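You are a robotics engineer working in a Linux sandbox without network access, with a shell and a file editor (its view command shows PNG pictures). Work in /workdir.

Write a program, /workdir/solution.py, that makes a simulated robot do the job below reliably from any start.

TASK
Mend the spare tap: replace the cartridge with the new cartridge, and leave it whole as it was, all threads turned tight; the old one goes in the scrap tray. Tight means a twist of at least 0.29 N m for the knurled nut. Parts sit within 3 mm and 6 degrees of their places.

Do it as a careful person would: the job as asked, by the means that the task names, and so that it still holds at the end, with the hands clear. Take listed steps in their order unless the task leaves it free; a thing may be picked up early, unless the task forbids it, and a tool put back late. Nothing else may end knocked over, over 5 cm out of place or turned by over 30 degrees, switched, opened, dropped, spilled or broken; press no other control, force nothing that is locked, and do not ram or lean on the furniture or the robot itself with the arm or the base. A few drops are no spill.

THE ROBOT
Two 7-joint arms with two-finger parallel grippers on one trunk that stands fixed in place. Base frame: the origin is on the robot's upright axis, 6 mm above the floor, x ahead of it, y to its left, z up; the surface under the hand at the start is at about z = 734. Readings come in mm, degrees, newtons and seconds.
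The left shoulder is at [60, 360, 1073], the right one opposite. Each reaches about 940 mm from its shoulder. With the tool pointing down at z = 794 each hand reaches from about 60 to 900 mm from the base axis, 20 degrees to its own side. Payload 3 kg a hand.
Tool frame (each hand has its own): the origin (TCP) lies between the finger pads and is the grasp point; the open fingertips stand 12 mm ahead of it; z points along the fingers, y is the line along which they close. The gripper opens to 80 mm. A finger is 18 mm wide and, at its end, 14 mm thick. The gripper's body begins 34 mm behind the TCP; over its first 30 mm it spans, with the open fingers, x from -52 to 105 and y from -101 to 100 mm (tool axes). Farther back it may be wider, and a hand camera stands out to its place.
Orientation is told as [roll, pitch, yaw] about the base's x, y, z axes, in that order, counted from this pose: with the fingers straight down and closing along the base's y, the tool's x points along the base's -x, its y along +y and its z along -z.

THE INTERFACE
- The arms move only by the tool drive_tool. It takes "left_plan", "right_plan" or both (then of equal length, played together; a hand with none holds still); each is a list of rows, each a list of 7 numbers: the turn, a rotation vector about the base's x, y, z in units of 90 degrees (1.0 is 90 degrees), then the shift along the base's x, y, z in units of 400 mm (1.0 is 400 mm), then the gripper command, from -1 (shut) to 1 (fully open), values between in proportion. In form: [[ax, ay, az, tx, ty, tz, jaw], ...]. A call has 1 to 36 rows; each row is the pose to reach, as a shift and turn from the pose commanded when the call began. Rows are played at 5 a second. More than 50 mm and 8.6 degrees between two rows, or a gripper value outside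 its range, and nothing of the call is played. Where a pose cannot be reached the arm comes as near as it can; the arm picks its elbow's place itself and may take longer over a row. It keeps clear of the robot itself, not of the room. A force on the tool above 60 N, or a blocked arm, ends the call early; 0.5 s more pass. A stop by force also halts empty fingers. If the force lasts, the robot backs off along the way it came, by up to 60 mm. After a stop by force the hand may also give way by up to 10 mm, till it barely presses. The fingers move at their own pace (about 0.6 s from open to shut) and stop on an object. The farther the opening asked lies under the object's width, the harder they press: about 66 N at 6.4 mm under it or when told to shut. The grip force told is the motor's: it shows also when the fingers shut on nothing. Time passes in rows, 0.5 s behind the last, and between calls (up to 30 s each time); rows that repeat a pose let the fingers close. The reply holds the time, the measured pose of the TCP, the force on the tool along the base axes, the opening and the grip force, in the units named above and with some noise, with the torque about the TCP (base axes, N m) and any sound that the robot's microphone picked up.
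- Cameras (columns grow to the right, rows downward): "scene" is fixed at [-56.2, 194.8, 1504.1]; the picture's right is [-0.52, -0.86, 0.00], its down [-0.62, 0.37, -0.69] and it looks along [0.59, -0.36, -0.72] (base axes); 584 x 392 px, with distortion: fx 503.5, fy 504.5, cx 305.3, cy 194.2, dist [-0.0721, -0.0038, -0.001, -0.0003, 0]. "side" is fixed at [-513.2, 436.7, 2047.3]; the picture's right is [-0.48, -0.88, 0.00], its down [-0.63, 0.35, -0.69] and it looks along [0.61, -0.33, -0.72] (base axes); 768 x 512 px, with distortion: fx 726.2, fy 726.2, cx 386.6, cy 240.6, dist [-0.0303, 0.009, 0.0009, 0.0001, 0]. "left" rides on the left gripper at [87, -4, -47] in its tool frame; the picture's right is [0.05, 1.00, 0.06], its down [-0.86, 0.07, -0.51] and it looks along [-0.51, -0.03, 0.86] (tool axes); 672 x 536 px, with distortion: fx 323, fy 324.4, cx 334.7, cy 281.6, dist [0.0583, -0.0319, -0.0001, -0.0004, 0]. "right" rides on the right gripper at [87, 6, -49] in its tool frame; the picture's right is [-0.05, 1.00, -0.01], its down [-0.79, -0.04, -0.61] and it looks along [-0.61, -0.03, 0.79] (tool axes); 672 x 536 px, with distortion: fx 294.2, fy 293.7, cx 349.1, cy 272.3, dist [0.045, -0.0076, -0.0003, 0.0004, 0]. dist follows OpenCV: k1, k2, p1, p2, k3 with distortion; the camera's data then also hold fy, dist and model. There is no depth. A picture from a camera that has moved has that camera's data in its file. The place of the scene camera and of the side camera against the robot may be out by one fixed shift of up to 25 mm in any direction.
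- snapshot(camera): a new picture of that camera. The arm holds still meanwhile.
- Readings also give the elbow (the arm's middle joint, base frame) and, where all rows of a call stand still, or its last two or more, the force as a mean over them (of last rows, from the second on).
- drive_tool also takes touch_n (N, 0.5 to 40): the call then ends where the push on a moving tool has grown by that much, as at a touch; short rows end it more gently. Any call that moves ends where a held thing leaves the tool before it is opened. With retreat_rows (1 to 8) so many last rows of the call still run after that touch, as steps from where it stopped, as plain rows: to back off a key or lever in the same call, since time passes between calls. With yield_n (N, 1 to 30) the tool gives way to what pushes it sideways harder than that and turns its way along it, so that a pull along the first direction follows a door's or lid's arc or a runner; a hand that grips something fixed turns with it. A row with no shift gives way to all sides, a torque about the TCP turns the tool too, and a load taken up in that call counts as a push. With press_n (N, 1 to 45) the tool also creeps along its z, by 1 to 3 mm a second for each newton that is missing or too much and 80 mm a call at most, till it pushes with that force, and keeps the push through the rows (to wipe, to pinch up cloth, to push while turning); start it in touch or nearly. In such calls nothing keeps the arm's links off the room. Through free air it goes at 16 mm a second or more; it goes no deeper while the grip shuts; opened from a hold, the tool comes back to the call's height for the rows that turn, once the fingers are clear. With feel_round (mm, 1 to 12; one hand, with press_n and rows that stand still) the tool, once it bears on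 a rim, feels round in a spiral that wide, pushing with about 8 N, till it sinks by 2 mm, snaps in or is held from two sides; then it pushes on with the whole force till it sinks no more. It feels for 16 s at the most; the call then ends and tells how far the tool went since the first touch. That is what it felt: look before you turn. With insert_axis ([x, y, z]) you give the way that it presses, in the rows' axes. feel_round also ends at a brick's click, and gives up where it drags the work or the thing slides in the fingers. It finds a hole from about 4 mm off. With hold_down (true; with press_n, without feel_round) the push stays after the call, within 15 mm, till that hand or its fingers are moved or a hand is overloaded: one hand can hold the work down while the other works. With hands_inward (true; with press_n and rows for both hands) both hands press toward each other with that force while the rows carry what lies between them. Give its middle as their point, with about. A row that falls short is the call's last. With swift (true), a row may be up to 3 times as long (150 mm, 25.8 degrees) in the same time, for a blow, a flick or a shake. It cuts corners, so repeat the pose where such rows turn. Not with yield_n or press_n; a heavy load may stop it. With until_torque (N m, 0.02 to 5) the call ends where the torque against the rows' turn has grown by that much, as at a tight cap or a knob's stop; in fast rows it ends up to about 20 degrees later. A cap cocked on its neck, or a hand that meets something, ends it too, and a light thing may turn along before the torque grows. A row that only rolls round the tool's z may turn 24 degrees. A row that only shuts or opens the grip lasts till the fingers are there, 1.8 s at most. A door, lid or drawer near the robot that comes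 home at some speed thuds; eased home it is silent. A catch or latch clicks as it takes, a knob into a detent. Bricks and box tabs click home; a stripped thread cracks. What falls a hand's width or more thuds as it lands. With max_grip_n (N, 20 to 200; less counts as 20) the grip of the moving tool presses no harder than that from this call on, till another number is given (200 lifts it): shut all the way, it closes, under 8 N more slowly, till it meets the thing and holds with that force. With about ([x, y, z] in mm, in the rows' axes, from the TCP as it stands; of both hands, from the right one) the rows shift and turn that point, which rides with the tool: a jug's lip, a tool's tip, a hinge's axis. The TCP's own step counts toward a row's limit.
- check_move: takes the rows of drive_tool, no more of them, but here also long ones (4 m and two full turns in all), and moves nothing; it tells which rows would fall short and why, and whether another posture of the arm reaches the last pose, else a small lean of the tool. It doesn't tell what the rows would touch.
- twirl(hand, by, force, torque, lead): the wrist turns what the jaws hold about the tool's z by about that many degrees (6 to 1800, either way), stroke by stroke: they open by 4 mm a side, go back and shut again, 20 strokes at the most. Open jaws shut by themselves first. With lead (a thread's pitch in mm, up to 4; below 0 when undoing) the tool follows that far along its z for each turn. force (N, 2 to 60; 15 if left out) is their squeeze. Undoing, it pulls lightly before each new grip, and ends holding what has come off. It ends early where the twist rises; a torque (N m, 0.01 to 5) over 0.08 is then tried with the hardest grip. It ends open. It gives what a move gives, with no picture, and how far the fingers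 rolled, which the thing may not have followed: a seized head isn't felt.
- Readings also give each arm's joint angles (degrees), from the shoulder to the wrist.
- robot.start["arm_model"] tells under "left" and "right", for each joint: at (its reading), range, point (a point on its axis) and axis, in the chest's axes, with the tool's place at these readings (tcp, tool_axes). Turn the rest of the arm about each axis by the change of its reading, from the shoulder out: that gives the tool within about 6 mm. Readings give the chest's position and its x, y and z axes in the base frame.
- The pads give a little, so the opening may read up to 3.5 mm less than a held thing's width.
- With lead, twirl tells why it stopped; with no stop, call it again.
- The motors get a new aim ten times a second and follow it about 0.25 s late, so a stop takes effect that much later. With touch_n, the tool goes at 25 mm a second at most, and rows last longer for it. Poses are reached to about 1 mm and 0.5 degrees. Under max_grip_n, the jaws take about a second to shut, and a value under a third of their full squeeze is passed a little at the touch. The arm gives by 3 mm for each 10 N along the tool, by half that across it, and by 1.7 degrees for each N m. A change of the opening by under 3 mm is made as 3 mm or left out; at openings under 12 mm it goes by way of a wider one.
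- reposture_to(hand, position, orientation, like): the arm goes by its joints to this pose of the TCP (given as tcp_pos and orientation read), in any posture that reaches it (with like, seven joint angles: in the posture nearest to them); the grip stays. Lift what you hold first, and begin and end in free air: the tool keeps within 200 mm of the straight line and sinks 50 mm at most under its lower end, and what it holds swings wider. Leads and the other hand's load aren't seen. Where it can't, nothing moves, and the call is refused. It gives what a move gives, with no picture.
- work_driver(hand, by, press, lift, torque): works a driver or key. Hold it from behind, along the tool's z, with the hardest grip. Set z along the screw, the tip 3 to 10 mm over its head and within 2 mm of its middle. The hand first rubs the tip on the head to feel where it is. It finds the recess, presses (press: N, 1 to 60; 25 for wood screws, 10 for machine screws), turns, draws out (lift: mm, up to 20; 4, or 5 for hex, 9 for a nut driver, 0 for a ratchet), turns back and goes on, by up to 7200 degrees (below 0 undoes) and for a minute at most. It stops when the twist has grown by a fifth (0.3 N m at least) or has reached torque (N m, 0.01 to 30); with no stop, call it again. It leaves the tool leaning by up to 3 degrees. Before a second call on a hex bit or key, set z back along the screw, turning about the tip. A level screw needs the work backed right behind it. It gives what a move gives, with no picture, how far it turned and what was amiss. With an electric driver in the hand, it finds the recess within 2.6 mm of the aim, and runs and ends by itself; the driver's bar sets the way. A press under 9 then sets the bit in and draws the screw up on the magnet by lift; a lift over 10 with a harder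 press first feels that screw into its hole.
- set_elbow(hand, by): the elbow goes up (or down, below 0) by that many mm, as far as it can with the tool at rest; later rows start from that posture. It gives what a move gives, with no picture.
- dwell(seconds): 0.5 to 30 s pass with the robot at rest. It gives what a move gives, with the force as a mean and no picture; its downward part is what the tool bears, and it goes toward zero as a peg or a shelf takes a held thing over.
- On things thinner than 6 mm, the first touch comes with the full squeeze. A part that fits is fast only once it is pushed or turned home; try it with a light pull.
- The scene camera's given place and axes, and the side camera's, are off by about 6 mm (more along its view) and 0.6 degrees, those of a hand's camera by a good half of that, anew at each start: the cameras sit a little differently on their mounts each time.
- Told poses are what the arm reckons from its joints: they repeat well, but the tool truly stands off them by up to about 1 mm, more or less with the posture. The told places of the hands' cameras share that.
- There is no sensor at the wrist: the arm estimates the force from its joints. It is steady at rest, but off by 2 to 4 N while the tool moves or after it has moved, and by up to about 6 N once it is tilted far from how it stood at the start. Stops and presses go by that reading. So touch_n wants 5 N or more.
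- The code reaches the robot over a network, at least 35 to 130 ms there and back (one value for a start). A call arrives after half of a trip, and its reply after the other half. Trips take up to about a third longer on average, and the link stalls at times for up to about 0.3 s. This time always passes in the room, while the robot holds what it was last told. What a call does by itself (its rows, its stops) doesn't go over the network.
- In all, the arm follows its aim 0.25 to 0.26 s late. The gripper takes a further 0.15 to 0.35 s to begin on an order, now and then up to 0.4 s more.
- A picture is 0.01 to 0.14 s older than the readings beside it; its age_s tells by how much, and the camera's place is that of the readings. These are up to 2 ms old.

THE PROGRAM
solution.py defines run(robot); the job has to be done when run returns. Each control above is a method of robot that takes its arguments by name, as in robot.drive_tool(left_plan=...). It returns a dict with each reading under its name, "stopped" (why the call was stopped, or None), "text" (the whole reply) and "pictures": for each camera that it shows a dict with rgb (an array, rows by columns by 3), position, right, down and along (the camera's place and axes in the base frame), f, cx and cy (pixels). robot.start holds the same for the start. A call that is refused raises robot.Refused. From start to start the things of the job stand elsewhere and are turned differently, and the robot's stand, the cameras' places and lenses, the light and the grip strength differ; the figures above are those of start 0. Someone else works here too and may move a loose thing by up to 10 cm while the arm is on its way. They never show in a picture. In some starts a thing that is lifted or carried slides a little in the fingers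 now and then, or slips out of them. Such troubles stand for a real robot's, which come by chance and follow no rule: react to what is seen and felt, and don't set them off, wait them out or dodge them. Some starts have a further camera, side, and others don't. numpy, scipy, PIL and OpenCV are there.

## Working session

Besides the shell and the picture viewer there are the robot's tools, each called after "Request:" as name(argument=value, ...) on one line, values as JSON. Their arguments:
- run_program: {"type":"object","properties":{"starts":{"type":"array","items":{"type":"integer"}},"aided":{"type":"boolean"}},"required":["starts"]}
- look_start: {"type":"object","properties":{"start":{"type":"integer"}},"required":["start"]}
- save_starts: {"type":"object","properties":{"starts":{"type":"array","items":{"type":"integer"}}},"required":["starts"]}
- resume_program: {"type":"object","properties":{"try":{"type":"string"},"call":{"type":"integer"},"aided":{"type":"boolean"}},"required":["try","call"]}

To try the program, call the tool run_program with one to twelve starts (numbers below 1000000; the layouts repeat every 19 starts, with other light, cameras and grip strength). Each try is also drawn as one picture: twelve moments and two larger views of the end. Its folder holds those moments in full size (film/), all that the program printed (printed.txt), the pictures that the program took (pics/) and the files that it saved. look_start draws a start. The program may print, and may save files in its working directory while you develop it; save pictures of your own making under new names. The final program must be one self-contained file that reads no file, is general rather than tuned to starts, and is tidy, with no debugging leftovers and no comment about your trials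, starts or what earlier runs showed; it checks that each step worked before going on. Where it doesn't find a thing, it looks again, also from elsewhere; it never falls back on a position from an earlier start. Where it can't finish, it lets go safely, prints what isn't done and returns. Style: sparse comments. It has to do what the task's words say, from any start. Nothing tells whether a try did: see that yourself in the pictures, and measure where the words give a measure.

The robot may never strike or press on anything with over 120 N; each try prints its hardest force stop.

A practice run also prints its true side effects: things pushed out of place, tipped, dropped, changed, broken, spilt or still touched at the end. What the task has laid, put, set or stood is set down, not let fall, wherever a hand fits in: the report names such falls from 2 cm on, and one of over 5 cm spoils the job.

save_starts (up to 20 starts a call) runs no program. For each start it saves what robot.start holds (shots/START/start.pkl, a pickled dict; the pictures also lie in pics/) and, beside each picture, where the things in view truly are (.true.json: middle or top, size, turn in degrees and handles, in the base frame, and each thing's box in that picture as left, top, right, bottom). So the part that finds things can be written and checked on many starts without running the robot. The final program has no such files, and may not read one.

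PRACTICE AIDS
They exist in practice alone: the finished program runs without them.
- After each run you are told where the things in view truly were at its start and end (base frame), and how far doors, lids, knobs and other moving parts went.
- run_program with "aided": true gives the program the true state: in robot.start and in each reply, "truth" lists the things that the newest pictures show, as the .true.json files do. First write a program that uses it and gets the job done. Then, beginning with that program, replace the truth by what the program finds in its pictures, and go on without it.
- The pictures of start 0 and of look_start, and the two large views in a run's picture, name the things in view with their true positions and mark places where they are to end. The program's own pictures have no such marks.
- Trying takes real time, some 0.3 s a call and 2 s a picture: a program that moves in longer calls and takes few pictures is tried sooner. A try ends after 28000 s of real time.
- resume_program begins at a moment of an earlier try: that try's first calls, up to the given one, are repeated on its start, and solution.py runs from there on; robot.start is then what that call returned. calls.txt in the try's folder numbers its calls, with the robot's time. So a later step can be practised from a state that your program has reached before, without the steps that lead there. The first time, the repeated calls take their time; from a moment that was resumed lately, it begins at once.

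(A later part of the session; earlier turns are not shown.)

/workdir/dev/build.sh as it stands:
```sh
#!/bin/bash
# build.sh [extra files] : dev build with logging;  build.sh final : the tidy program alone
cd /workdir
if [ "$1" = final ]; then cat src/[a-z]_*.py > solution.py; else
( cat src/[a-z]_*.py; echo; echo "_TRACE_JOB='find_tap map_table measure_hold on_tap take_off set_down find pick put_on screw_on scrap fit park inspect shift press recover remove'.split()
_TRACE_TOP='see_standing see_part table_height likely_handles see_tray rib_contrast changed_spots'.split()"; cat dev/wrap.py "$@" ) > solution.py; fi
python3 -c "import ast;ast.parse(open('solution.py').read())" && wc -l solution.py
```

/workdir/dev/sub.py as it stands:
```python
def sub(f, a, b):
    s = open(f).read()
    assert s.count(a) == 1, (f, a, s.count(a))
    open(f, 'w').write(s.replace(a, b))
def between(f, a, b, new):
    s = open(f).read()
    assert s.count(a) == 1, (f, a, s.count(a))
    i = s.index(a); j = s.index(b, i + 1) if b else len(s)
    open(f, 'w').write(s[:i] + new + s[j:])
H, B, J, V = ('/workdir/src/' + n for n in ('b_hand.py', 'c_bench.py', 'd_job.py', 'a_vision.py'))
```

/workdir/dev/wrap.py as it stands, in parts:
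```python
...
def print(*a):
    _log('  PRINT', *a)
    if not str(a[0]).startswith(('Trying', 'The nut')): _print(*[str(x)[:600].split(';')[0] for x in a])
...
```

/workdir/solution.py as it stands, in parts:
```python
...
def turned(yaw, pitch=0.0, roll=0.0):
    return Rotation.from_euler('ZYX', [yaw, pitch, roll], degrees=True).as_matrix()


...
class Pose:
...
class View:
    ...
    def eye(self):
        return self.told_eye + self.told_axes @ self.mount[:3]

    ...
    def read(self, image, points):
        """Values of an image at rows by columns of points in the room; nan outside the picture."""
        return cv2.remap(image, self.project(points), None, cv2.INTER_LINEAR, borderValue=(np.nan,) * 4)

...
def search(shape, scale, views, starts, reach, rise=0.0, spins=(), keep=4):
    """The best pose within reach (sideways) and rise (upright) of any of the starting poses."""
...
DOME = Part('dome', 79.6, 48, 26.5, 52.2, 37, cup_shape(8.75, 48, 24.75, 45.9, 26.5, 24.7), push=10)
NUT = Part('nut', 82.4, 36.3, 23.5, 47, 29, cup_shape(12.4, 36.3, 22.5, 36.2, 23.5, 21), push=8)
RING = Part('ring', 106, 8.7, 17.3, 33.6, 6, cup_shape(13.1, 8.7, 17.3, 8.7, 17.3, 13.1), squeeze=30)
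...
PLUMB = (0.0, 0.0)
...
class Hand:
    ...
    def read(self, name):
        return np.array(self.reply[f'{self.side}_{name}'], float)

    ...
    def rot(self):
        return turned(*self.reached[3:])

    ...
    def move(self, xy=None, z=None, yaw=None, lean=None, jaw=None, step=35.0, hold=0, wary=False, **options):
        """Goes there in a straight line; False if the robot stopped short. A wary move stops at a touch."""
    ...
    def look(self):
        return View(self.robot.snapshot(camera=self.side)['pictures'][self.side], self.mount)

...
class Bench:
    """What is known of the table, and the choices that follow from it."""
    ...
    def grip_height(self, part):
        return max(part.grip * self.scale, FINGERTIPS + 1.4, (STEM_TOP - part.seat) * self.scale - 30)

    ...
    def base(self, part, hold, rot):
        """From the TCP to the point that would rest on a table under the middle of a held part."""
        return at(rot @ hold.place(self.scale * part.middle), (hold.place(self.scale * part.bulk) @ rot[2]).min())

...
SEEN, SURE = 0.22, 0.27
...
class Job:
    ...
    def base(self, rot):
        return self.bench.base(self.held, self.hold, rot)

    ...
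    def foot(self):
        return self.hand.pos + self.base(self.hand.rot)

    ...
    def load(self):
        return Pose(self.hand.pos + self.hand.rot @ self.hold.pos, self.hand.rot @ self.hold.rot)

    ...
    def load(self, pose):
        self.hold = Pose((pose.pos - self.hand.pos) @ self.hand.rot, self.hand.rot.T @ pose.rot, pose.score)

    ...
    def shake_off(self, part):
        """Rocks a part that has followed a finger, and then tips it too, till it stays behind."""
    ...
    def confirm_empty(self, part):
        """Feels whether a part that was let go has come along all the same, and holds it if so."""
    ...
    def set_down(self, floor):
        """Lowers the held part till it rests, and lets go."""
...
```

Request:
run_program(starts=[2068,2064,2066,2052])

```text
start 2068: the program ran to its end; ended at 674 s after 378 calls; force stops 0; side effects: none; picture: runs/066_start2068/film.png
truly, at the start (base frame, mm): new cartridge middle [398.0, 258.0, 787.0], turned 142.0 degrees; cover dome middle [454.0, 110.0, 851.0], turned -83.0 degrees; mixer handle middle [422.0, 106.0, 892.0], turned -83.0 degrees; scrap top [512.0, -29.0, 753.0], turned -97.0 degrees; scrap tray middle [512.0, -29.0, 761.0], turned -97.0 degrees; palm brush middle [504.0, -183.0, 783.0], turned -33.0 degrees; cream gift box right inner wall middle [478.0, 518.0, 750.0], turned to 0.0 degrees (shut 90.0, open 0.0); cream gift box right wall top middle [460.0, 544.0, 750.0], turned to 0.0 degrees (shut 90.0, open 0.0); spare tap leaflet middle [693.0, 237.0, 882.0], turned -82.0 degrees; cream gift box right front ear middle [368.0, 531.0, 750.0], turned to -0.0 degrees (shut 90.0, open 0.0); cream gift box right outer wall middle [442.0, 571.0,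 750.0], turned to -0.0 degrees (shut 90.0, open 0.0); pink pump head middle [551.0, -244.0, 760.0], turned -88.0 degrees; pink soap bottle middle [670.0, -184.0, 798.0], turned -109.0 degrees; cream gift box right back ear middle [507.0, 625.0, 750.0], turned to 0.0 degrees (shut 90.0, open 0.0)
truly, at the end (base frame, mm): new cartridge middle [453.0, 110.0, 854.0], turned -83.0 degrees; cover dome middle [454.0, 110.0, 851.0], turned -83.0 degrees; mixer handle middle [422.0, 106.0, 892.0], turned -83.0 degrees; cartridge middle [510.0, -27.0, 791.0], turned -82.0 degrees; scrap top [512.0, -29.0, 753.0], turned -97.0 degrees; cream gift box right front ear middle [368.0, 531.0, 750.0], turned to -0.0 degrees (shut 90.0, open 0.0); cream gift box right inner wall middle [478.0, 518.0, 750.0], turned to 0.0 degrees (shut 90.0, open 0.0); drip grid middle [495.0, -515.0, 759.0], turned -108.0 degrees
truly, parts that move: cream gift box right inner wall turns from 90 (shut) to 0 (open) degrees: 0 at the start, 0 to 0 on the way, 0 at the end; cream gift box right wall top turns from 90 (shut) to 0 (open) degrees: 0 at the start, 0 to 0 on the way, 0 at the end; cream gift box right front ear turns from 90 (shut) to 0 (open) degrees: -0 at the start, -0 to -0 on the way, -0 at the end; cream gift box right outer wall turns from 90 (shut) to 0 (open) degrees: -0 at the start, -0 to -0 on the way, -0 at the end; cream gift box right back ear turns from 90 (shut) to 0 (open) degrees: 0 at the start, 0 to 0 on the way, 0 at the end
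handle drift 0.4 0.47
dome drift 0.0 0.36
nut drift -0.3 0.57
ring drift -0.2 0.58
old cartridge drift 0.1 0.31
The nut is tightened with 0.88 N m.
The tap is mended.

start 2064: the program ran to its end; ended at 680 s after 368 calls; force stops 0; side effects: none; picture: runs/066_start2064/film.png
truly, at the start (base frame, mm): new cartridge middle [557.0, -199.0, 771.0], turned 114.0 degrees; cover dome middle [468.0, -54.0, 832.0], turned -94.0 degrees; mixer handle middle [437.0, -52.0, 871.0], turned -94.0 degrees; scrap top [368.0, 64.0, 738.0], turned -145.0 degrees; pink soap bottle middle [536.0, -374.0, 783.0], turned -115.0 degrees; palm brush middle [361.0, -357.0, 769.0], turned -77.0 degrees; spare tap leaflet middle [747.0, -56.0, 867.0], turned -94.0 degrees; green soap bottle middle [607.0, -450.0, 783.0], turned -83.0 degrees; pink pump head middle [465.0, -494.0, 745.0], turned -119.0 degrees; cream gift box right inner wall middle [591.0, 291.0, 736.0], turned to 0.0 degrees (shut 90.0, open 0.0); cream gift box right wall top middle [570.0, 315.0, 736.0], turned to 0.0 degrees (shut 90.0, open 0.0); cream gift box right outer wall middle [549.0, 340.0, 736.0], turned to -0.0 degrees (shut 90.0, open 0.0); cream gift box right front ear middle [480.0, 291.0, 736.0], turned to -0.0 degrees (shut 90.0, open 0.0); cream gift box right back ear middle [608.0, 400.0, 736.0], turned to 0.0 degrees (shut 90.0, open 0.0)
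truly, at the end (base frame, mm): new cartridge middle [466.0, -54.0, 834.0], turned -94.0 degrees; cover dome middle [468.0, -54.0, 832.0], turned -94.0 degrees; mixer handle middle [437.0, -52.0, 871.0], turned -94.0 degrees; cartridge middle [365.0, 65.0, 775.0], turned -95.0 degrees; scrap top [368.0, 64.0, 738.0], turned -145.0 degrees; cream gift box left inner wall middle [348.0, 574.0, 736.0], turned to 0.0 degrees (shut 90.0, open 0.0); cream gift box left wall top middle [368.0, 550.0, 736.0], turned to 0.0 degrees (shut 90.0, open 0.0); cream gift box left outer wall middle [389.0, 526.0, 736.0], turned to -0.0 degrees (shut 90.0, open 0.0); cream gift box left front ear middle [331.0, 465.0, 736.0], turned to -0.0 degrees (shut 90.0, open 0.0); drip grid middle [363.0, -635.0, 746.0], turned -78.0 degrees; palm brush middle [361.0, -357.0, 769.0], turned -77.0 degrees; pink pump head middle [465.0, -494.0, 745.0], turned -119.0 degrees; cream gift box left back ear middle [458.0, 575.0, 736.0], turned to 0.0 degrees (shut 90.0, open 0.0)
truly, parts that move: cream gift box right inner wall turns from 90 (shut) to 0 (open) degrees: 0 at the start, 0 to 0 on the way, 0 at the end; cream gift box right wall top turns from 90 (shut) to 0 (open) degrees: 0 at the start, 0 to 0 on the way, 0 at the end; cream gift box right outer wall turns from 90 (shut) to 0 (open) degrees: -0 at the start, -0 to -0 on the way, -0 at the end; cream gift box right front ear turns from 90 (shut) to 0 (open) degrees: -0 at the start, -0 to -0 on the way, -0 at the end; cream gift box right back ear turns from 90 (shut) to 0 (open) degrees: 0 at the start, 0 to 0 on the way, 0 at the end; cream gift box front wall turns from 90 (shut) to 0 (open) degrees: 0 at the start, 0 to 0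 on the way, 0 at the end; cream gift box left front ear turns from 90 (shut) to 0 (open) degrees: -0 at the start, -0 to -0 on the way, -0 at the end; cream gift box back wall turns from 90 (shut) to 0 (open) degrees: -0 at the start, -0 to -0 on the way, -0 at the end
handle drift -0.2 0.63
dome drift -0.1 0.48
nut drift 0.4 0.67
ring drift -0.1 0.64
old cartridge drift -0.5 0.35
The nut is tightened with 1.28 N m.
The tap is mended.

start 2066: the program ran to its end; ended at 704 s after 384 calls; force stops 0; side effects: none; picture: runs/066_start2066/film.png
truly, at the start (base frame, mm): new cartridge middle [574.0, 56.0, 770.0], turned -49.0 degrees; cover dome middle [488.0, -25.0, 830.0], turned -96.0 degrees; mixer handle middle [457.0, -22.0, 869.0], turned -96.0 degrees; scrap top [493.0, -172.0, 738.0], turned -82.0 degrees; cream gift box right back ear middle [557.0, 368.0, 735.0], turned to 0.0 degrees (shut 90.0, open 0.0); cream gift box right inner wall middle [478.0, 290.0, 735.0], turned to 0.0 degrees (shut 90.0, open 0.0); cream gift box right lid wing middle [643.0, 385.0, 735.0], turned to 0.0 degrees (shut 90.0, open 0.0); cream gift box right wall top middle [476.0, 322.0, 735.0], turned to 0.0 degrees (shut 90.0, open 0.0); scrap tray middle [493.0, -172.0, 746.0], turned -82.0 degrees; cream gift box right outer wall middle [474.0, 354.0, 735.0], turned to -0.0 degrees (shut 90.0, open 0.0); palm brush middle [400.0, -317.0, 771.0], turned -90.0 degrees; pink soap bottle middle [610.0, -340.0, 783.0], turned -108.0 degrees; cream gift box back wall middle [551.0, 482.0, 735.0], turned to -0.0 degrees (shut 90.0, open 0.0); pink pump head middle [497.0, -374.0, 745.0], turned -124.0 degrees; cream gift box lid middle [635.0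, 488.0, 735.0], turned to -0.0 degrees (shut 90.0, open 0.0); cream gift box right front ear middle [389.0, 357.0, 735.0], turned to -0.0 degrees (shut 90.0, open 0.0)
truly, at the end (base frame, mm): new cartridge middle [486.0, -25.0, 833.0], turned -96.0 degrees; cover dome middle [488.0, -25.0, 830.0], turned -96.0 degrees; mixer handle middle [457.0, -22.0, 869.0], turned -96.0 degrees; cartridge middle [489.0, -172.0, 774.0], turned -93.0 degrees; scrap top [493.0, -172.0, 738.0], turned -82.0 degrees; drip grid middle [396.0, -575.0, 745.0], turned -103.0 degrees; cream gift box left front ear middle [375.0, 586.0, 735.0], turned to -0.0 degrees (shut 90.0, open 0.0); cream gift box front wall middle [381.0, 471.0, 735.0], turned to 0.0 degrees (shut 90.0, open 0.0); cream gift box left outer wall middle [458.0, 599.0, 735.0], turned to -0.0 degrees (shut 90.0, open 0.0); cream gift box middle [466.0, 477.0, 735.0], turned -86.0 degrees; cream gift box left wall top middle [456.0, 631.0, 735.0], turned to 0.0 degrees (shut 90.0, open 0.0); cream gift box left inner wall middle [454.0, 663.0, 735.0], turned to 0.0 degrees (shut 90.0, open 0.0)
truly, parts that move: cream gift box right back ear turns from 90 (shut) to 0 (open) degrees: 0 at the start, 0 to 0 on the way, 0 at the end; cream gift box right inner wall turns from 90 (shut) to 0 (open) degrees: 0 at the start, 0 to 0 on the way, 0 at the end; cream gift box right lid wing turns from 90 (shut) to 0 (open) degrees: 0 at the start, 0 to 0 on the way, 0 at the end; cream gift box right wall top turns from 90 (shut) to 0 (open) degrees: 0 at the start, 0 to 0 on the way, 0 at the end; cream gift box right outer wall turns from 90 (shut) to 0 (open) degrees: -0 at the start, -0 to -0 on the way, -0 at the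 end; cream gift box back wall turns from 90 (shut) to 0 (open) degrees: -0 at the start, -0 to -0 on the way, -0 at the end; cream gift box lid turns from 90 (shut) to 0 (open) degrees: -0 at the start, -0 to -0 on the way, -0 at the end; cream gift box right front ear turns from 90 (shut) to 0 (open) degrees: -0 at the start, -0 to -0 on the way, -0 at the end
handle drift 0.4 0.53
dome drift -0.3 0.44
nut drift -0.0 0.47
ring drift -8.3 0.6
old cartridge drift 0.5 0.34
Trying to fit the nut: it was no longer there.
The nut is tightened with 0.97 N m.
The tap is mended.

start 2052: the program ran to its end; ended at 787 s after 413 calls; force stops 0; side effects: none; picture: runs/066_start2052/film.png
truly, at the start (base frame, mm): new cartridge middle [444.0, 90.0, 773.0], turned 89.0 degrees; cover dome middle [448.0, -40.0, 838.0], turned -83.0 degrees; mixer handle middle [415.0, -44.0, 879.0], turned -83.0 degrees; scrap top [496.0, -176.0, 738.0], turned -88.0 degrees; pink soap bottle middle [646.0, -334.0, 783.0], turned -78.0 degrees; green soap bottle middle [613.0, -425.0, 783.0], turned -81.0 degrees; pink pump head middle [542.0, -385.0, 745.0], turned -64.0 degrees; scrap tray middle [496.0, -176.0, 746.0], turned -88.0 degrees; palm brush middle [410.0, -367.0, 769.0], turned -88.0 degrees; spare tap leaflet middle [698.0, 37.0, 867.0], turned -65.0 degrees; cream gift box right lid wing middle [494.0, 356.0, 736.0], turned to 0.0 degrees (shut 90.0, open 0.0); cream gift box right back ear middle [410.0, 334.0, 736.0], turned to 0.0 degrees (shut 90.0, open 0.0); cream gift box tuck flap middle [560.0, 468.0, 736.0], turned to -0.0 degrees (shut 90.0, open 0.0); gift box leaflet middle [774.0, 545.0, 867.0], turned -83.0 degrees; cream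 gift box lid middle [481.0, 459.0, 736.0], turned to -0.0 degrees (shut 90.0, open 0.0)
truly, at the end (base frame, mm): new cartridge middle [446.0, -41.0, 840.0], turned -84.0 degrees; cover dome middle [448.0, -40.0, 838.0], turned -91.0 degrees; mixer handle middle [415.0, -44.0, 879.0], turned -83.0 degrees; cartridge middle [495.0, -176.0, 777.0], turned -81.0 degrees; scrap top [497.0, -176.0, 738.0], turned -88.0 degrees; cream gift box left outer wall middle [298.0, 560.0, 736.0], turned to -0.0 degrees (shut 90.0, open 0.0); cream gift box left back ear middle [382.0, 562.0, 736.0], turned to 0.0 degrees (shut 90.0, open 0.0); cream gift box left wall top middle [294.0, 592.0, 736.0], turned to 0.0 degrees (shut 90.0, open 0.0); cream gift box left inner wall middle [290.0, 624.0, 736.0], turned to 0.0 degrees (shut 90.0, open 0.0); cream gift box middle [313.0, 438.0, 736.0], turned -83.0 degrees; cream gift box back wall middle [398.0, 449.0, 736.0], turned to -0.0 degrees (shut 90.0, open 0.0); palm brush middle [410.0, -367.0, 769.0], turned -88.0 degrees; cream gift box left front ear middle [215.0, 542.0, 736.0], turned to -0.0 degrees (shut 90.0, open 0.0); drip grid middle [461.0, -584.0, 746.0], turned -55.0 degrees; cream gift box left lid wing middle [469.0, 561.0, 736.0], turned to 0.0 degrees (shut 90.0, open 0.0); cream gift box front wall middle [228.0, 428.0, 736.0], turned to 0.0 degrees (shut 90.0, open 0.0)
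truly, parts that move: cream gift box right lid wing turns from 90 (shut) to 0 (open) degrees: 0 at the start, 0 to 0 on the way, 0 at the end; cream gift box right back ear turns from 90 (shut) to 0 (open) degrees: 0 at the start, 0 to 0 on the way, 0 at the end; cream gift box tuck flap turns from 90 (shut) to 0 (open) degrees: -0 at the start, -0 to -0 on the way, -0 at the end; cream gift box lid turns from 90 (shut) to 0 (open) degrees: -0 at the start, -0 to -0 on the way, -0 at the end; cream gift box right inner wall turns from 90 (shut) to 0 (open) degrees: 0 at the start, 0 to 0 on the way, 0 at the end; cream gift box right wall top turns from 90 (shut) to 0 (open) degrees: 0 at the start, 0 to 0 on the way, 0 at the end; cream gift box right outer wall turns from 90 (shut) to 0 (open) degrees: -0 at the start, -0 to -0 on the way, -0 at the end; cream gift box back wall turns from 90 (shut) to 0 (open) degrees: -0 at the start, -0 to -0 on the way, -0 at the end
handle drift 0.3 0.48
dome drift 0.0 0.4
nut drift -0.3 0.52
ring drift -0.0 0.61
old cartridge drift -0.1 0.33
Trying to fit the ring: it was no longer there.
The nut is tightened with 0.82 N m.
Trying to fit the dome: it slipped out of the fingers.
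The tap is mended.
```

```bash
cd /workdir && python3 - <<'E'
exec(open('/workdir/dev/sub.py').read())
between(J, "    def shake_off(self, part):", "    def confirm_empty(self, part):", '''    def shake_off(self, part):
        """Rocks a part that has followed a finger, and then tips it too, till it stays behind."""
        hand = self.hand
        home, (pitch, roll), height = hand.aim[:3], hand.lean, -self.bench.base(part, self.hold, hand.rot)[2]
        for tip in (0, 0.52, 0.58, 0.64):
            seen = search(part.core or part.shape, self.bench.scale, [hand.look()], [self.load], 14)
            drift = (seen.pos - self.load.pos) @ hand.rot[:, 1]
            if seen.score < SEEN or abs(drift) < 5:
                return
            self.bench.places[part], aside = seen, np.sign(drift) * hand.rot[:, 1]
            for rock in (14, -14, 0):
                hand.move(home, home[2], lean=(pitch + rock, roll), hold=1, wary=(pitch, roll) != PLUMB)
            for goal in [home + tip * height * (aside - 0.4 * Z), home] * bool(tip) + [home + 8 * aside]:
                hand.move(goal, goal[2], step=1.5, hold=4, touch_n=25)

''')
E
cat > /tmp/p.py <<'E'


def run(robot):
    job = Job(robot)
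    hand = job.hand
    part = min((DOME, NUT, RING), key=lambda p: abs(p.width * _S - hand.opening))
    job.bench = Bench(Pose(np.array([454, 110, 750.5]), turned(7)), _S)
    job.width, job.held = part.width, part
    hand.jaw = 0
    z = hand.aim[2]
    job.load = search(part.shape, _S, [hand.look()], [Pose(hand.pos - job.bench.grip_height(part) * Z, np.eye(3))], 10, 8)
    floor = job.foot[2]
    hand.move(z=z + 20)
    plain = search
    def logged(shape, scale, views, starts, reach, *a, **k):
        seen = plain(shape, scale, views, starts, reach, *a, **k)
        if reach == 14:
            print('seen', np.round((seen.pos - job.load.pos) @ hand.rot, 1), round(seen.score, 2), hand.pos)
        return seen
    globals()['search'] = logged
    job.shake_off = lambda part: None
    for k in range(3):
        try:
            job.set_down(floor)
            print(part.name, 'laid', hand.opening)
            break
        except Mishap as m:
            print(m, hand.opening, job.gripping, job.held is part)
            job.__dict__.pop('shake_off', None)
    hand.look()
E
(cat src/[a-z]_*.py /tmp/p.py; echo "_S=0.98") > solution.py
```

```text
(no output)
```

Request:
resume_program(try="060_start2068", call=76)

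```text
start 2068: the program ran to its end; ended at 208 s after 36 calls; force stops 0; side effects: none; picture: runs/067_start2068/film.png
truly, at the start (base frame, mm): new cartridge middle [398.0, 258.0, 787.0], turned 142.0 degrees; cover dome middle [454.0, 110.0, 851.0], turned -83.0 degrees; mixer handle middle [422.0, 106.0, 892.0], turned -83.0 degrees; scrap top [512.0, -29.0, 753.0], turned -97.0 degrees; scrap tray middle [512.0, -29.0, 761.0], turned -97.0 degrees; palm brush middle [504.0, -183.0, 783.0], turned -33.0 degrees; cream gift box right inner wall middle [478.0, 518.0, 750.0], turned to 0.0 degrees (shut 90.0, open 0.0); cream gift box right wall top middle [460.0, 544.0, 750.0], turned to 0.0 degrees (shut 90.0, open 0.0); spare tap leaflet middle [693.0, 237.0, 882.0], turned -82.0 degrees; cream gift box right front ear middle [368.0, 531.0, 750.0], turned to -0.0 degrees (shut 90.0, open 0.0); cream gift box right outer wall middle [442.0, 571.0, 750.0], turned to -0.0 degrees (shut 90.0, open 0.0); pink pump head middle [551.0, -244.0, 760.0], turned -88.0 degrees; pink soap bottle middle [670.0, -184.0, 798.0], turned -109.0 degrees; cream gift box right back ear middle [507.0, 625.0, 750.0], turned to 0.0 degrees (shut 90.0, open 0.0)
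truly, at the end (base frame, mm): new cartridge middle [398.0, 258.0, 787.0], turned 142.0 degrees; knurled nut middle [454.0, 110.0, 850.0], turned -119.0 degrees; cover dome middle [553.0, 172.0, 773.0], turned -97.0 degrees; mixer handle middle [455.0, 263.0, 765.0], turned -155.0 degrees; cartridge middle [453.0, 110.0, 854.0], turned -83.0 degrees; scrap top [512.0, -29.0, 753.0], turned -97.0 degrees; spare tap leaflet middle [693.0, 237.0, 882.0], turned -82.0 degrees; scrap tray middle [512.0, -29.0, 761.0], turned -97.0 degrees; palm brush middle [504.0, -183.0, 783.0], turned -33.0 degrees; cream gift box right inner wall middle [478.0, 518.0, 750.0], turned to 0.0 degrees (shut 90.0, open 0.0); pink soap bottle middle [670.0, -184.0, 798.0], turned -109.0 degrees; cream gift box right front ear middle [368.0, 531.0, 750.0], turned to -0.0 degrees (shut 90.0, open 0.0); pink pump head middle [551.0, -244.0, 760.0], turned -88.0 degrees; drip grid middle [495.0, -515.0, 759.0], turned -108.0 degrees
truly, parts that move: cream gift box right inner wall turns from 90 (shut) to 0 (open) degrees: 0 at the start, 0 to 0 on the way, 0 at the end; cream gift box right wall top turns from 90 (shut) to 0 (open) degrees: 0 at the start, 0 to 0 on the way, 0 at the end; cream gift box right front ear turns from 90 (shut) to 0 (open) degrees: -0 at the start, -0 to -0 on the way, -0 at the end; cream gift box right outer wall turns from 90 (shut) to 0 (open) degrees: -0 at the start, -0 to -0 on the way, -0 at the end; cream gift box right back ear turns from 90 (shut) to 0 (open) degrees: 0 at the start, 0 to 0 on the way, 0 at the end
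it clung to a finger 51.7 True True
seen [-0.6 10.   0. ] 0.28 [551.5 161.5 787.2]
seen [ 0.2 10.4 -0. ] 0.31 [552.6 168.9 786.9]
seen [ 0.2 10.6  0. ] 0.32 [552.1 169.4 787.1]
seen [1.2 2.5 0. ] 0.33 [552.1 169.6 786.7]
dome laid 72.6
```

Request:
resume_program(try="060_start2064", call=147)

```text
start 2064: the program ran to its end; ended at 309 s after 10 calls; force stops 0; side effects: none; picture: runs/068_start2064/film.png
truly, at the start (base frame, mm): new cartridge middle [557.0, -199.0, 771.0], turned 114.0 degrees; cover dome middle [468.0, -54.0, 832.0], turned -94.0 degrees; mixer handle middle [437.0, -52.0, 871.0], turned -94.0 degrees; scrap top [368.0, 64.0, 738.0], turned -145.0 degrees; pink soap bottle middle [536.0, -374.0, 783.0], turned -115.0 degrees; palm brush middle [361.0, -357.0, 769.0], turned -77.0 degrees; spare tap leaflet middle [747.0, -56.0, 867.0], turned -94.0 degrees; green soap bottle middle [607.0, -450.0, 783.0], turned -83.0 degrees; pink pump head middle [465.0, -494.0, 745.0], turned -119.0 degrees; cream gift box right inner wall middle [591.0, 291.0, 736.0], turned to 0.0 degrees (shut 90.0, open 0.0); cream gift box right wall top middle [570.0, 315.0, 736.0], turned to 0.0 degrees (shut 90.0, open 0.0); cream gift box right outer wall middle [549.0, 340.0, 736.0], turned to -0.0 degrees (shut 90.0, open 0.0); cream gift box right front ear middle [480.0, 291.0, 736.0], turned to -0.0 degrees (shut 90.0, open 0.0); cream gift box right back ear middle [608.0, 400.0, 736.0], turned to 0.0 degrees (shut 90.0, open 0.0)
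truly, at the end (base frame, mm): new cartridge middle [557.0, -199.0, 771.0], turned 114.0 degrees; thrust ring middle [419.0, -184.0, 739.0], turned -66.0 degrees; knurled nut middle [483.0, -166.0, 751.0], turned 12.0 degrees; cover dome middle [573.0, -49.0, 757.0], turned -125.0 degrees; mixer handle middle [517.0, 77.0, 750.0], turned 149.0 degrees; cartridge middle [466.0, -54.0, 834.0], turned -94.0 degrees; scrap top [368.0, 64.0, 738.0], turned -145.0 degrees; palm brush middle [361.0, -357.0, 769.0], turned -77.0 degrees; pink soap bottle middle [536.0, -374.0, 783.0], turned -115.0 degrees; scrap tray middle [368.0, 64.0, 747.0], turned -145.0 degrees; pink pump head middle [465.0, -494.0, 745.0], turned -119.0 degrees; green soap bottle middle [607.0, -450.0, 783.0], turned -83.0 degrees; spare tap leaflet middle [747.0, -56.0, 867.0], turned -94.0 degrees; drip grid middle [363.0, -635.0, 746.0], turned -78.0 degrees
truly, parts that move: cream gift box right inner wall turns from 90 (shut) to 0 (open) degrees: 0 at the start, 0 to 0 on the way, 0 at the end; cream gift box right wall top turns from 90 (shut) to 0 (open) degrees: 0 at the start, 0 to 0 on the way, 0 at the end; cream gift box right outer wall turns from 90 (shut) to 0 (open) degrees: -0 at the start, -0 to -0 on the way, -0 at the end; cream gift box right front ear turns from 90 (shut) to 0 (open) degrees: -0 at the start, -0 to -0 on the way, -0 at the end; cream gift box right back ear turns from 90 (shut) to 0 (open) degrees: 0 at the start, 0 to 0 on the way, 0 at the end; cream gift box front wall turns from 90 (shut) to 0 (open) degrees: 0 at the start, 0 to 0 on the way, 0 at the end; cream gift box left front ear turns from 90 (shut) to 0 (open) degrees: -0 at the start, -0 to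 -0 on the way, -0 at the end; cream gift box back wall turns from 90 (shut) to 0 (open) degrees: -0 at the start, -0 to -0 on the way, -0 at the end
ring laid 54.8
```

```bash
cd /workdir && diff dev/old/src13/d_job.py src/d_job.py; for f in a_vision b_hand c_bench; do cmp dev/old/src13/$f.py src/$f.py; done; dev/build.sh final && awk 'length>120' solution.py; python3 -m pyflakes solution.py 2>&1 | head; tail -22 solution.py; cp solution.py dev/old/final6.py; rm -rf dev/old/src14; cp -r src dev/old/src14
```

```text
316c316
<         if part in self.bench.places and self.hand.lean == PLUMB:
---
>         if part in self.bench.places:
321,326c321,327
<         """Rocks the open hand if the part has followed a finger, till it stays behind."""
<         hand, pose = self.hand, self.bench.places[part]
<         for _ in range(4):
<             seen = search(part.core or part.shape, self.bench.scale, [hand.look()], [pose], 14)
<             drift = (seen.pos - pose.pos) @ hand.rot[:, 1]
<             if seen.score < SEEN or abs(drift) < 3:
---
>         """Rocks a part that has followed a finger, and then tips it too, till it stays behind."""
>         hand = self.hand
>         home, (pitch, roll), height = hand.aim[:3], hand.lean, -self.bench.base(part, self.hold, hand.rot)[2]
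>         for tip in (0, 0.52, 0.58, 0.64):
>             seen = search(part.core or part.shape, self.bench.scale, [hand.look()], [self.load], 14)
>             drift = (seen.pos - self.load.pos) @ hand.rot[:, 1]
>             if seen.score < SEEN or abs(drift) < 5:
328,331c329,342
<             pose.pos = seen.pos
<             for pitch in (14, -14, 0):
<                 hand.move(lean=(pitch, 0), hold=1)
<             hand.move(hand.aim[:3] + 5 * np.sign(drift) * hand.rot[:, 1], hold=1)
---
>             self.bench.places[part], aside = seen, np.sign(drift) * hand.rot[:, 1]
>             for rock in (14, -14, 0):
>                 hand.move(home, home[2], lean=(pitch + rock, roll), hold=1, wary=(pitch, roll) != PLUMB)
>             for goal in [home + tip * height * (aside - 0.4 * Z), home] * bool(tip) + [home + 8 * aside]:
>                 hand.move(goal, goal[2], step=1.5, hold=4, touch_n=25)
> 
>     def confirm_empty(self, part):
>         """Feels whether a part that was let go has come along all the same, and holds it if so."""
>         self.hand.move(jaw=max(self.width * self.bench.scale - 10, 0), hold=6)
>         if self.gripping:
>             self.held = part
>             self.bench.places.pop(part)
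>             raise Mishap('it clung to a finger')
>         self.hand.move(jaw=self.bench.gape(self.width))
335c346
<         hand = self.hand
---
>         hand, part = self.hand, self.held
339c350
<             touched = not hand.move(z=floor - 10 - self.base(hand.rot)[2], step=2.5, touch_n=force)
---
>             touched = not hand.move(z=floor - 35 - self.base(hand.rot)[2], step=2.5, touch_n=force)
344,345c355
<         self.bench.places[self.held] = self.load
<         self.laid.add(self.held)
---
>         self.bench.places[part] = self.load
346a357,358
>         self.confirm_empty(part)
>         self.laid.add(part)
1611 solution.py
python3.13: No module named pyflakes
                *((f'take off the {part.name}', self.remove, part) for part in (HANDLE, DOME, NUT, RING, OLD)),
                ('put the old cartridge in the scrap tray', self.scrap),
                *((f'fit the {part.name}', self.fit, part) for part in (NEW, RING, NUT, DOME, HANDLE)),
                ('see that the old cartridge is still in the tray', self.scrap)]


def run(robot):
    job = Job(robot)
    undone = [words for words, *_ in job.steps()]
    try:
        for words, step, *args in job.steps():
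            if job.persist(words, step, *args):
                undone.remove(words)
            elif step != job.scrap:
                break
    except (Stuck, Mishap, robot.Refused) as trouble:
        print(f'Stopped: {trouble}.')
        with suppress(Mishap, robot.Refused):
            job.give_up()
    with suppress(Mishap, robot.Refused):
        job.hand.stow()
    print(f'Not done: {"; ".join(undone)}.' if undone else 'The tap is mended.')
```

Request:
run_program(starts=[2070,2071,2072,2073,2074,2075,2076,2077,2078,2079,2080,2081])

```text
start 2070: the program ran to its end; ended at 880 s after 453 calls; force stops 0; side effects: none; picture: runs/069_start2070/film.png
truly, at the start (base frame, mm): new cartridge middle [433.0, 328.0, 771.0], turned 89.0 degrees; cover dome middle [431.0, 106.0, 832.0], turned -83.0 degrees; mixer handle middle [401.0, 102.0, 870.0], turned -83.0 degrees; scrap top [491.0, -49.0, 739.0], turned -78.0 degrees; cream gift box right lid wing middle [477.0, 437.0, 736.0], turned to 0.0 degrees (shut 90.0, open 0.0); cream gift box right back ear middle [400.0, 476.0, 736.0], turned to 0.0 degrees (shut 90.0, open 0.0); pink soap bottle middle [636.0, -189.0, 784.0], turned -68.0 degrees; cream gift box lid middle [535.0, 523.0, 736.0], turned to -0.0 degrees (shut 90.0, open 0.0); cream gift box right wall top middle [307.0, 490.0, 736.0], turned to 0.0 degrees (shut 90.0, open 0.0); cream gift box right inner wall middle [290.0, 463.0, 736.0], turned to 0.0 degrees (shut 90.0, open 0.0); cream gift box right outer wall middle [326.0, 516.0, 736.0], turned to -0.0 degrees (shut 90.0, open 0.0); cream gift box back wall middle [465.0, 570.0, 736.0], turned to -0.0 degrees (shut 90.0, open 0.0); cream gift box tuck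 flap middle [601.0, 478.0, 736.0], turned to -0.0 degrees (shut 90.0, open 0.0); spare tap leaflet middle [678.0, 162.0, 868.0], turned -90.0 degrees; scrap tray middle [491.0, -49.0, 748.0], turned -78.0 degrees; green soap bottle middle [602.0, -288.0, 784.0], turned -77.0 degrees
truly, at the end (base frame, mm): new cartridge middle [430.0, 106.0, 834.0], turned -85.0 degrees; cover dome middle [431.0, 106.0, 832.0], turned -83.0 degrees; mixer handle middle [401.0, 103.0, 870.0], turned -84.0 degrees; cartridge middle [488.0, -48.0, 775.0], turned -84.0 degrees; scrap top [492.0, -49.0, 739.0], turned -78.0 degrees; cream gift box right outer wall middle [326.0, 516.0, 736.0], turned to -0.0 degrees (shut 90.0, open 0.0); cream gift box right wall top middle [307.0, 490.0, 736.0], turned to 0.0 degrees (shut 90.0, open 0.0); cream gift box right front ear middle [260.0, 570.0, 736.0], turned to -0.0 degrees (shut 90.0, open 0.0); cream gift box right inner wall middle [290.0, 463.0, 736.0], turned to 0.0 degrees (shut 90.0, open 0.0); cream gift box right back ear middle [400.0, 476.0, 736.0], turned to 0.0 degrees (shut 90.0, open 0.0); cream gift box middle [394.0, 618.0, 736.0], turned -124.0 degrees; cream gift box front wall middle [324.0, 666.0, 736.0], turned to 0.0 degrees (shut 90.0, open 0.0); cream gift box back wall middle [465.0, 570.0, 736.0], turned to -0.0 degrees (shut 90.0, open 0.0); drip grid middle [475.0, -433.0, 746.0], turned -83.0 degrees
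truly, parts that move: cream gift box right lid wing turns from 90 (shut) to 0 (open) degrees: 0 at the start, 0 to 0 on the way, 0 at the end; cream gift box right back ear turns from 90 (shut) to 0 (open) degrees: 0 at the start, 0 to 0 on the way, 0 at the end; cream gift box lid turns from 90 (shut) to 0 (open) degrees: -0 at the start, -0 to -0 on the way, -0 at the end; cream gift box right wall top turns from 90 (shut) to 0 (open) degrees: 0 at the start, 0 to 0 on the way, 0 at the end; cream gift box right inner wall turns from 90 (shut) to 0 (open) degrees: 0 at the start, 0 to 0 on the way, 0 at the end; cream gift box right outer wall turns from 90 (shut) to 0 (open) degrees: -0 at the start, -0 to -0 on the way, -0 at the end; cream gift box back wall turns from 90 (shut) to 0 (open) degrees: -0 at the start, -0 to -0 on the way, -0 at the end; cream gift box tuck flap turns from 90 (shut) to 0 (open) degrees: -0 at the start, -0 to -0 on the way, -0 at the end
Trying to fit the nut: it was no longer there.
The nut is tightened with 0.65 N m.
The tap is mended.

start 2071: the program ran to its end; ended at 721 s after 374 calls; force stops 0; side effects: none; picture: runs/069_start2071/film.png
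truly, at the start (base frame, mm): new cartridge middle [444.0, 90.0, 773.0], turned 89.0 degrees; cover dome middle [448.0, -40.0, 838.0], turned -83.0 degrees; mixer handle middle [415.0, -44.0, 879.0], turned -83.0 degrees; scrap top [496.0, -176.0, 738.0], turned -88.0 degrees; pink soap bottle middle [646.0, -334.0, 783.0], turned -78.0 degrees; spare tap leaflet middle [698.0, 37.0, 867.0], turned -65.0 degrees; green soap bottle middle [613.0, -425.0, 783.0], turned -81.0 degrees; pink pump head middle [542.0, -385.0, 745.0], turned -64.0 degrees; palm brush middle [410.0, -367.0, 769.0], turned -88.0 degrees; scrap tray middle [496.0, -176.0, 746.0], turned -88.0 degrees; cream gift box right lid wing middle [494.0, 356.0, 736.0], turned to 0.0 degrees (shut 90.0, open 0.0); cream gift box right back ear middle [410.0, 334.0, 736.0], turned to 0.0 degrees (shut 90.0, open 0.0); soap set leaflet middle [874.0, -544.0, 867.0], turned -71.0 degrees; cream gift box tuck flap middle [560.0, 468.0, 736.0], turned to -0.0 degrees (shut 90.0, open 0.0)
truly, at the end (base frame, mm): new cartridge middle [447.0, -41.0, 840.0], turned -83.0 degrees; cover dome middle [448.0, -40.0, 838.0], turned -83.0 degrees; mixer handle middle [415.0, -45.0, 879.0], turned -83.0 degrees; cartridge middle [495.0, -176.0, 777.0], turned -81.0 degrees; scrap top [496.0, -176.0, 738.0], turned -88.0 degrees; cream gift box left outer wall middle [298.0, 560.0, 736.0], turned to -0.0 degrees (shut 90.0, open 0.0); cream gift box left back ear middle [382.0, 562.0, 736.0], turned to 0.0 degrees (shut 90.0, open 0.0); cream gift box left wall top middle [294.0, 592.0, 736.0], turned to 0.0 degrees (shut 90.0, open 0.0); cream gift box left inner wall middle [290.0, 624.0, 736.0], turned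 to 0.0 degrees (shut 90.0, open 0.0); cream gift box middle [313.0, 438.0, 736.0], turned -83.0 degrees; cream gift box back wall middle [398.0, 449.0, 736.0], turned to -0.0 degrees (shut 90.0, open 0.0); cream gift box left front ear middle [215.0, 542.0, 736.0], turned to -0.0 degrees (shut 90.0, open 0.0); palm brush middle [410.0, -367.0, 769.0], turned -88.0 degrees; drip grid middle [461.0, -584.0, 746.0], turned -55.0 degrees; cream gift box left lid wing middle [469.0, 561.0, 736.0], turned to 0.0 degrees (shut 90.0, open 0.0); cream gift box front wall middle [228.0, 428.0, 736.0], turned to 0.0 degrees (shut 90.0, open 0.0)
truly, parts that move: cream gift box right lid wing turns from 90 (shut) to 0 (open) degrees: 0 at the start, 0 to 0 on the way, 0 at the end; cream gift box right back ear turns from 90 (shut) to 0 (open) degrees: 0 at the start, 0 to 0 on the way, 0 at the end; cream gift box tuck flap turns from 90 (shut) to 0 (open) degrees: -0 at the start, -0 to -0 on the way, -0 at the end; cream gift box right inner wall turns from 90 (shut) to 0 (open) degrees: 0 at the start, 0 to 0 on the way, 0 at the end; cream gift box right wall top turns from 90 (shut) to 0 (open) degrees: 0 at the start, 0 to 0 on the way, 0 at the end; cream gift box right outer wall turns from 90 (shut) to 0 (open) degrees: -0 at the start, -0 to -0 on the way, -0 at the end; cream gift box back wall turns from 90 (shut) to 0 (open) degrees: -0 at the start, -0 to -0 on the way, -0 at the end; cream gift box right front ear turns from 90 (shut) to 0 (open) degrees: -0 at the start, -0 to -0 on the way, -0 at the end
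Trying to fit the nut: it was no longer there.
The nut is tightened with 1.09 N m.
The tap is mended.

start 2072: the program ran to its end; ended at 976 s after 467 calls; force stops 1, the hardest at 60 N; side effects: none; picture: runs/069_start2072/film.png
truly, at the start (base frame, mm): new cartridge middle [724.0, 84.0, 770.0], turned -29.0 degrees; cover dome middle [601.0, 0.0, 835.0], turned -91.0 degrees; mixer handle middle [568.0, 1.0, 876.0], turned -91.0 degrees; scrap top [630.0, -127.0, 735.0], turned -79.0 degrees; cream gift box right inner wall middle [611.0, 311.0, 733.0], turned to 0.0 degrees (shut 90.0, open 0.0); cream gift box right wall top middle [601.0, 341.0, 733.0], turned to 0.0 degrees (shut 90.0, open 0.0); cream gift box right front ear middle [508.0, 353.0, 733.0], turned to -0.0 degrees (shut 90.0, open 0.0); cream gift box right outer wall middle [591.0, 372.0, 733.0], turned to -0.0 degrees (shut 90.0, open 0.0); palm brush middle [580.0, -333.0, 767.0], turned -131.0 degrees; cream gift box right back ear middle [668.0, 406.0, 733.0], turned to 0.0 degrees (shut 90.0, open 0.0); scrap tray middle [630.0, -127.0, 743.0], turned -79.0 degrees; pink soap bottle middle [690.0, -336.0, 781.0], turned -65.0 degrees; cream gift box front wall middle [471.0, 461.0, 733.0], turned to 0.0 degrees (shut 90.0, open 0.0); cream gift box middle [552.0, 488.0, 733.0], turned -72.0 degrees; cream gift box back wall middle [633.0, 516.0, 733.0], turned to -0.0 degrees (shut 90.0, open 0.0); cream gift box right lid wing middle [746.0, 444.0, 733.0], turned to 0.0 degrees (shut 90.0, open 0.0)
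truly, at the end (base frame, mm): new cartridge middle [599.0, 0.0, 837.0], turned -91.0 degrees; cover dome middle [601.0, 0.0, 835.0], turned -91.0 degrees; mixer handle middle [568.0, 1.0, 876.0], turned -91.0 degrees; cartridge middle [628.0, -126.0, 774.0], turned -113.0 degrees; scrap top [630.0, -127.0, 735.0], turned -79.0 degrees; cream gift box left front ear middle [436.0, 571.0, 733.0], turned to -0.0 degrees (shut 90.0, open 0.0); cream gift box front wall middle [471.0, 461.0, 733.0], turned to 0.0 degrees (shut 90.0, open 0.0)
truly, parts that move: cream gift box right inner wall turns from 90 (shut) to 0 (open) degrees: 0 at the start, 0 to 0 on the way, 0 at the end; cream gift box right wall top turns from 90 (shut) to 0 (open) degrees: 0 at the start, 0 to 0 on the way, 0 at the end; cream gift box right front ear turns from 90 (shut) to 0 (open) degrees: -0 at the start, -0 to -0 on the way, -0 at the end; cream gift box right outer wall turns from 90 (shut) to 0 (open) degrees: -0 at the start, -0 to -0 on the way, -0 at the end; cream gift box right back ear turns from 90 (shut) to 0 (open) degrees: 0 at the start, 0 to 0 on the way, 0 at the end; cream gift box front wall turns from 90 (shut) to 0 (open) degrees: 0 at the start, 0 to 0 on the way, 0 at the end; cream gift box back wall turns from 90 (shut) to 0 (open) degrees: -0 at the start, -0 to -0 on the way, -0 at the end; cream gift box right lid wing turns from 90 (shut) to 0 (open) degrees: 0 at the start, 0 to 0 on the way, 0 at the end
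Trying to take off the handle: it slipped out of the fingers.
Trying to fit the new cartridge: it slipped out of the fingers.
The nut is tightened with 0.83 N m.
The tap is mended.

start 2073: the program ran to its end; ended at 717 s after 390 calls; force stops 0; side effects: none; picture: runs/069_start2073/film.png
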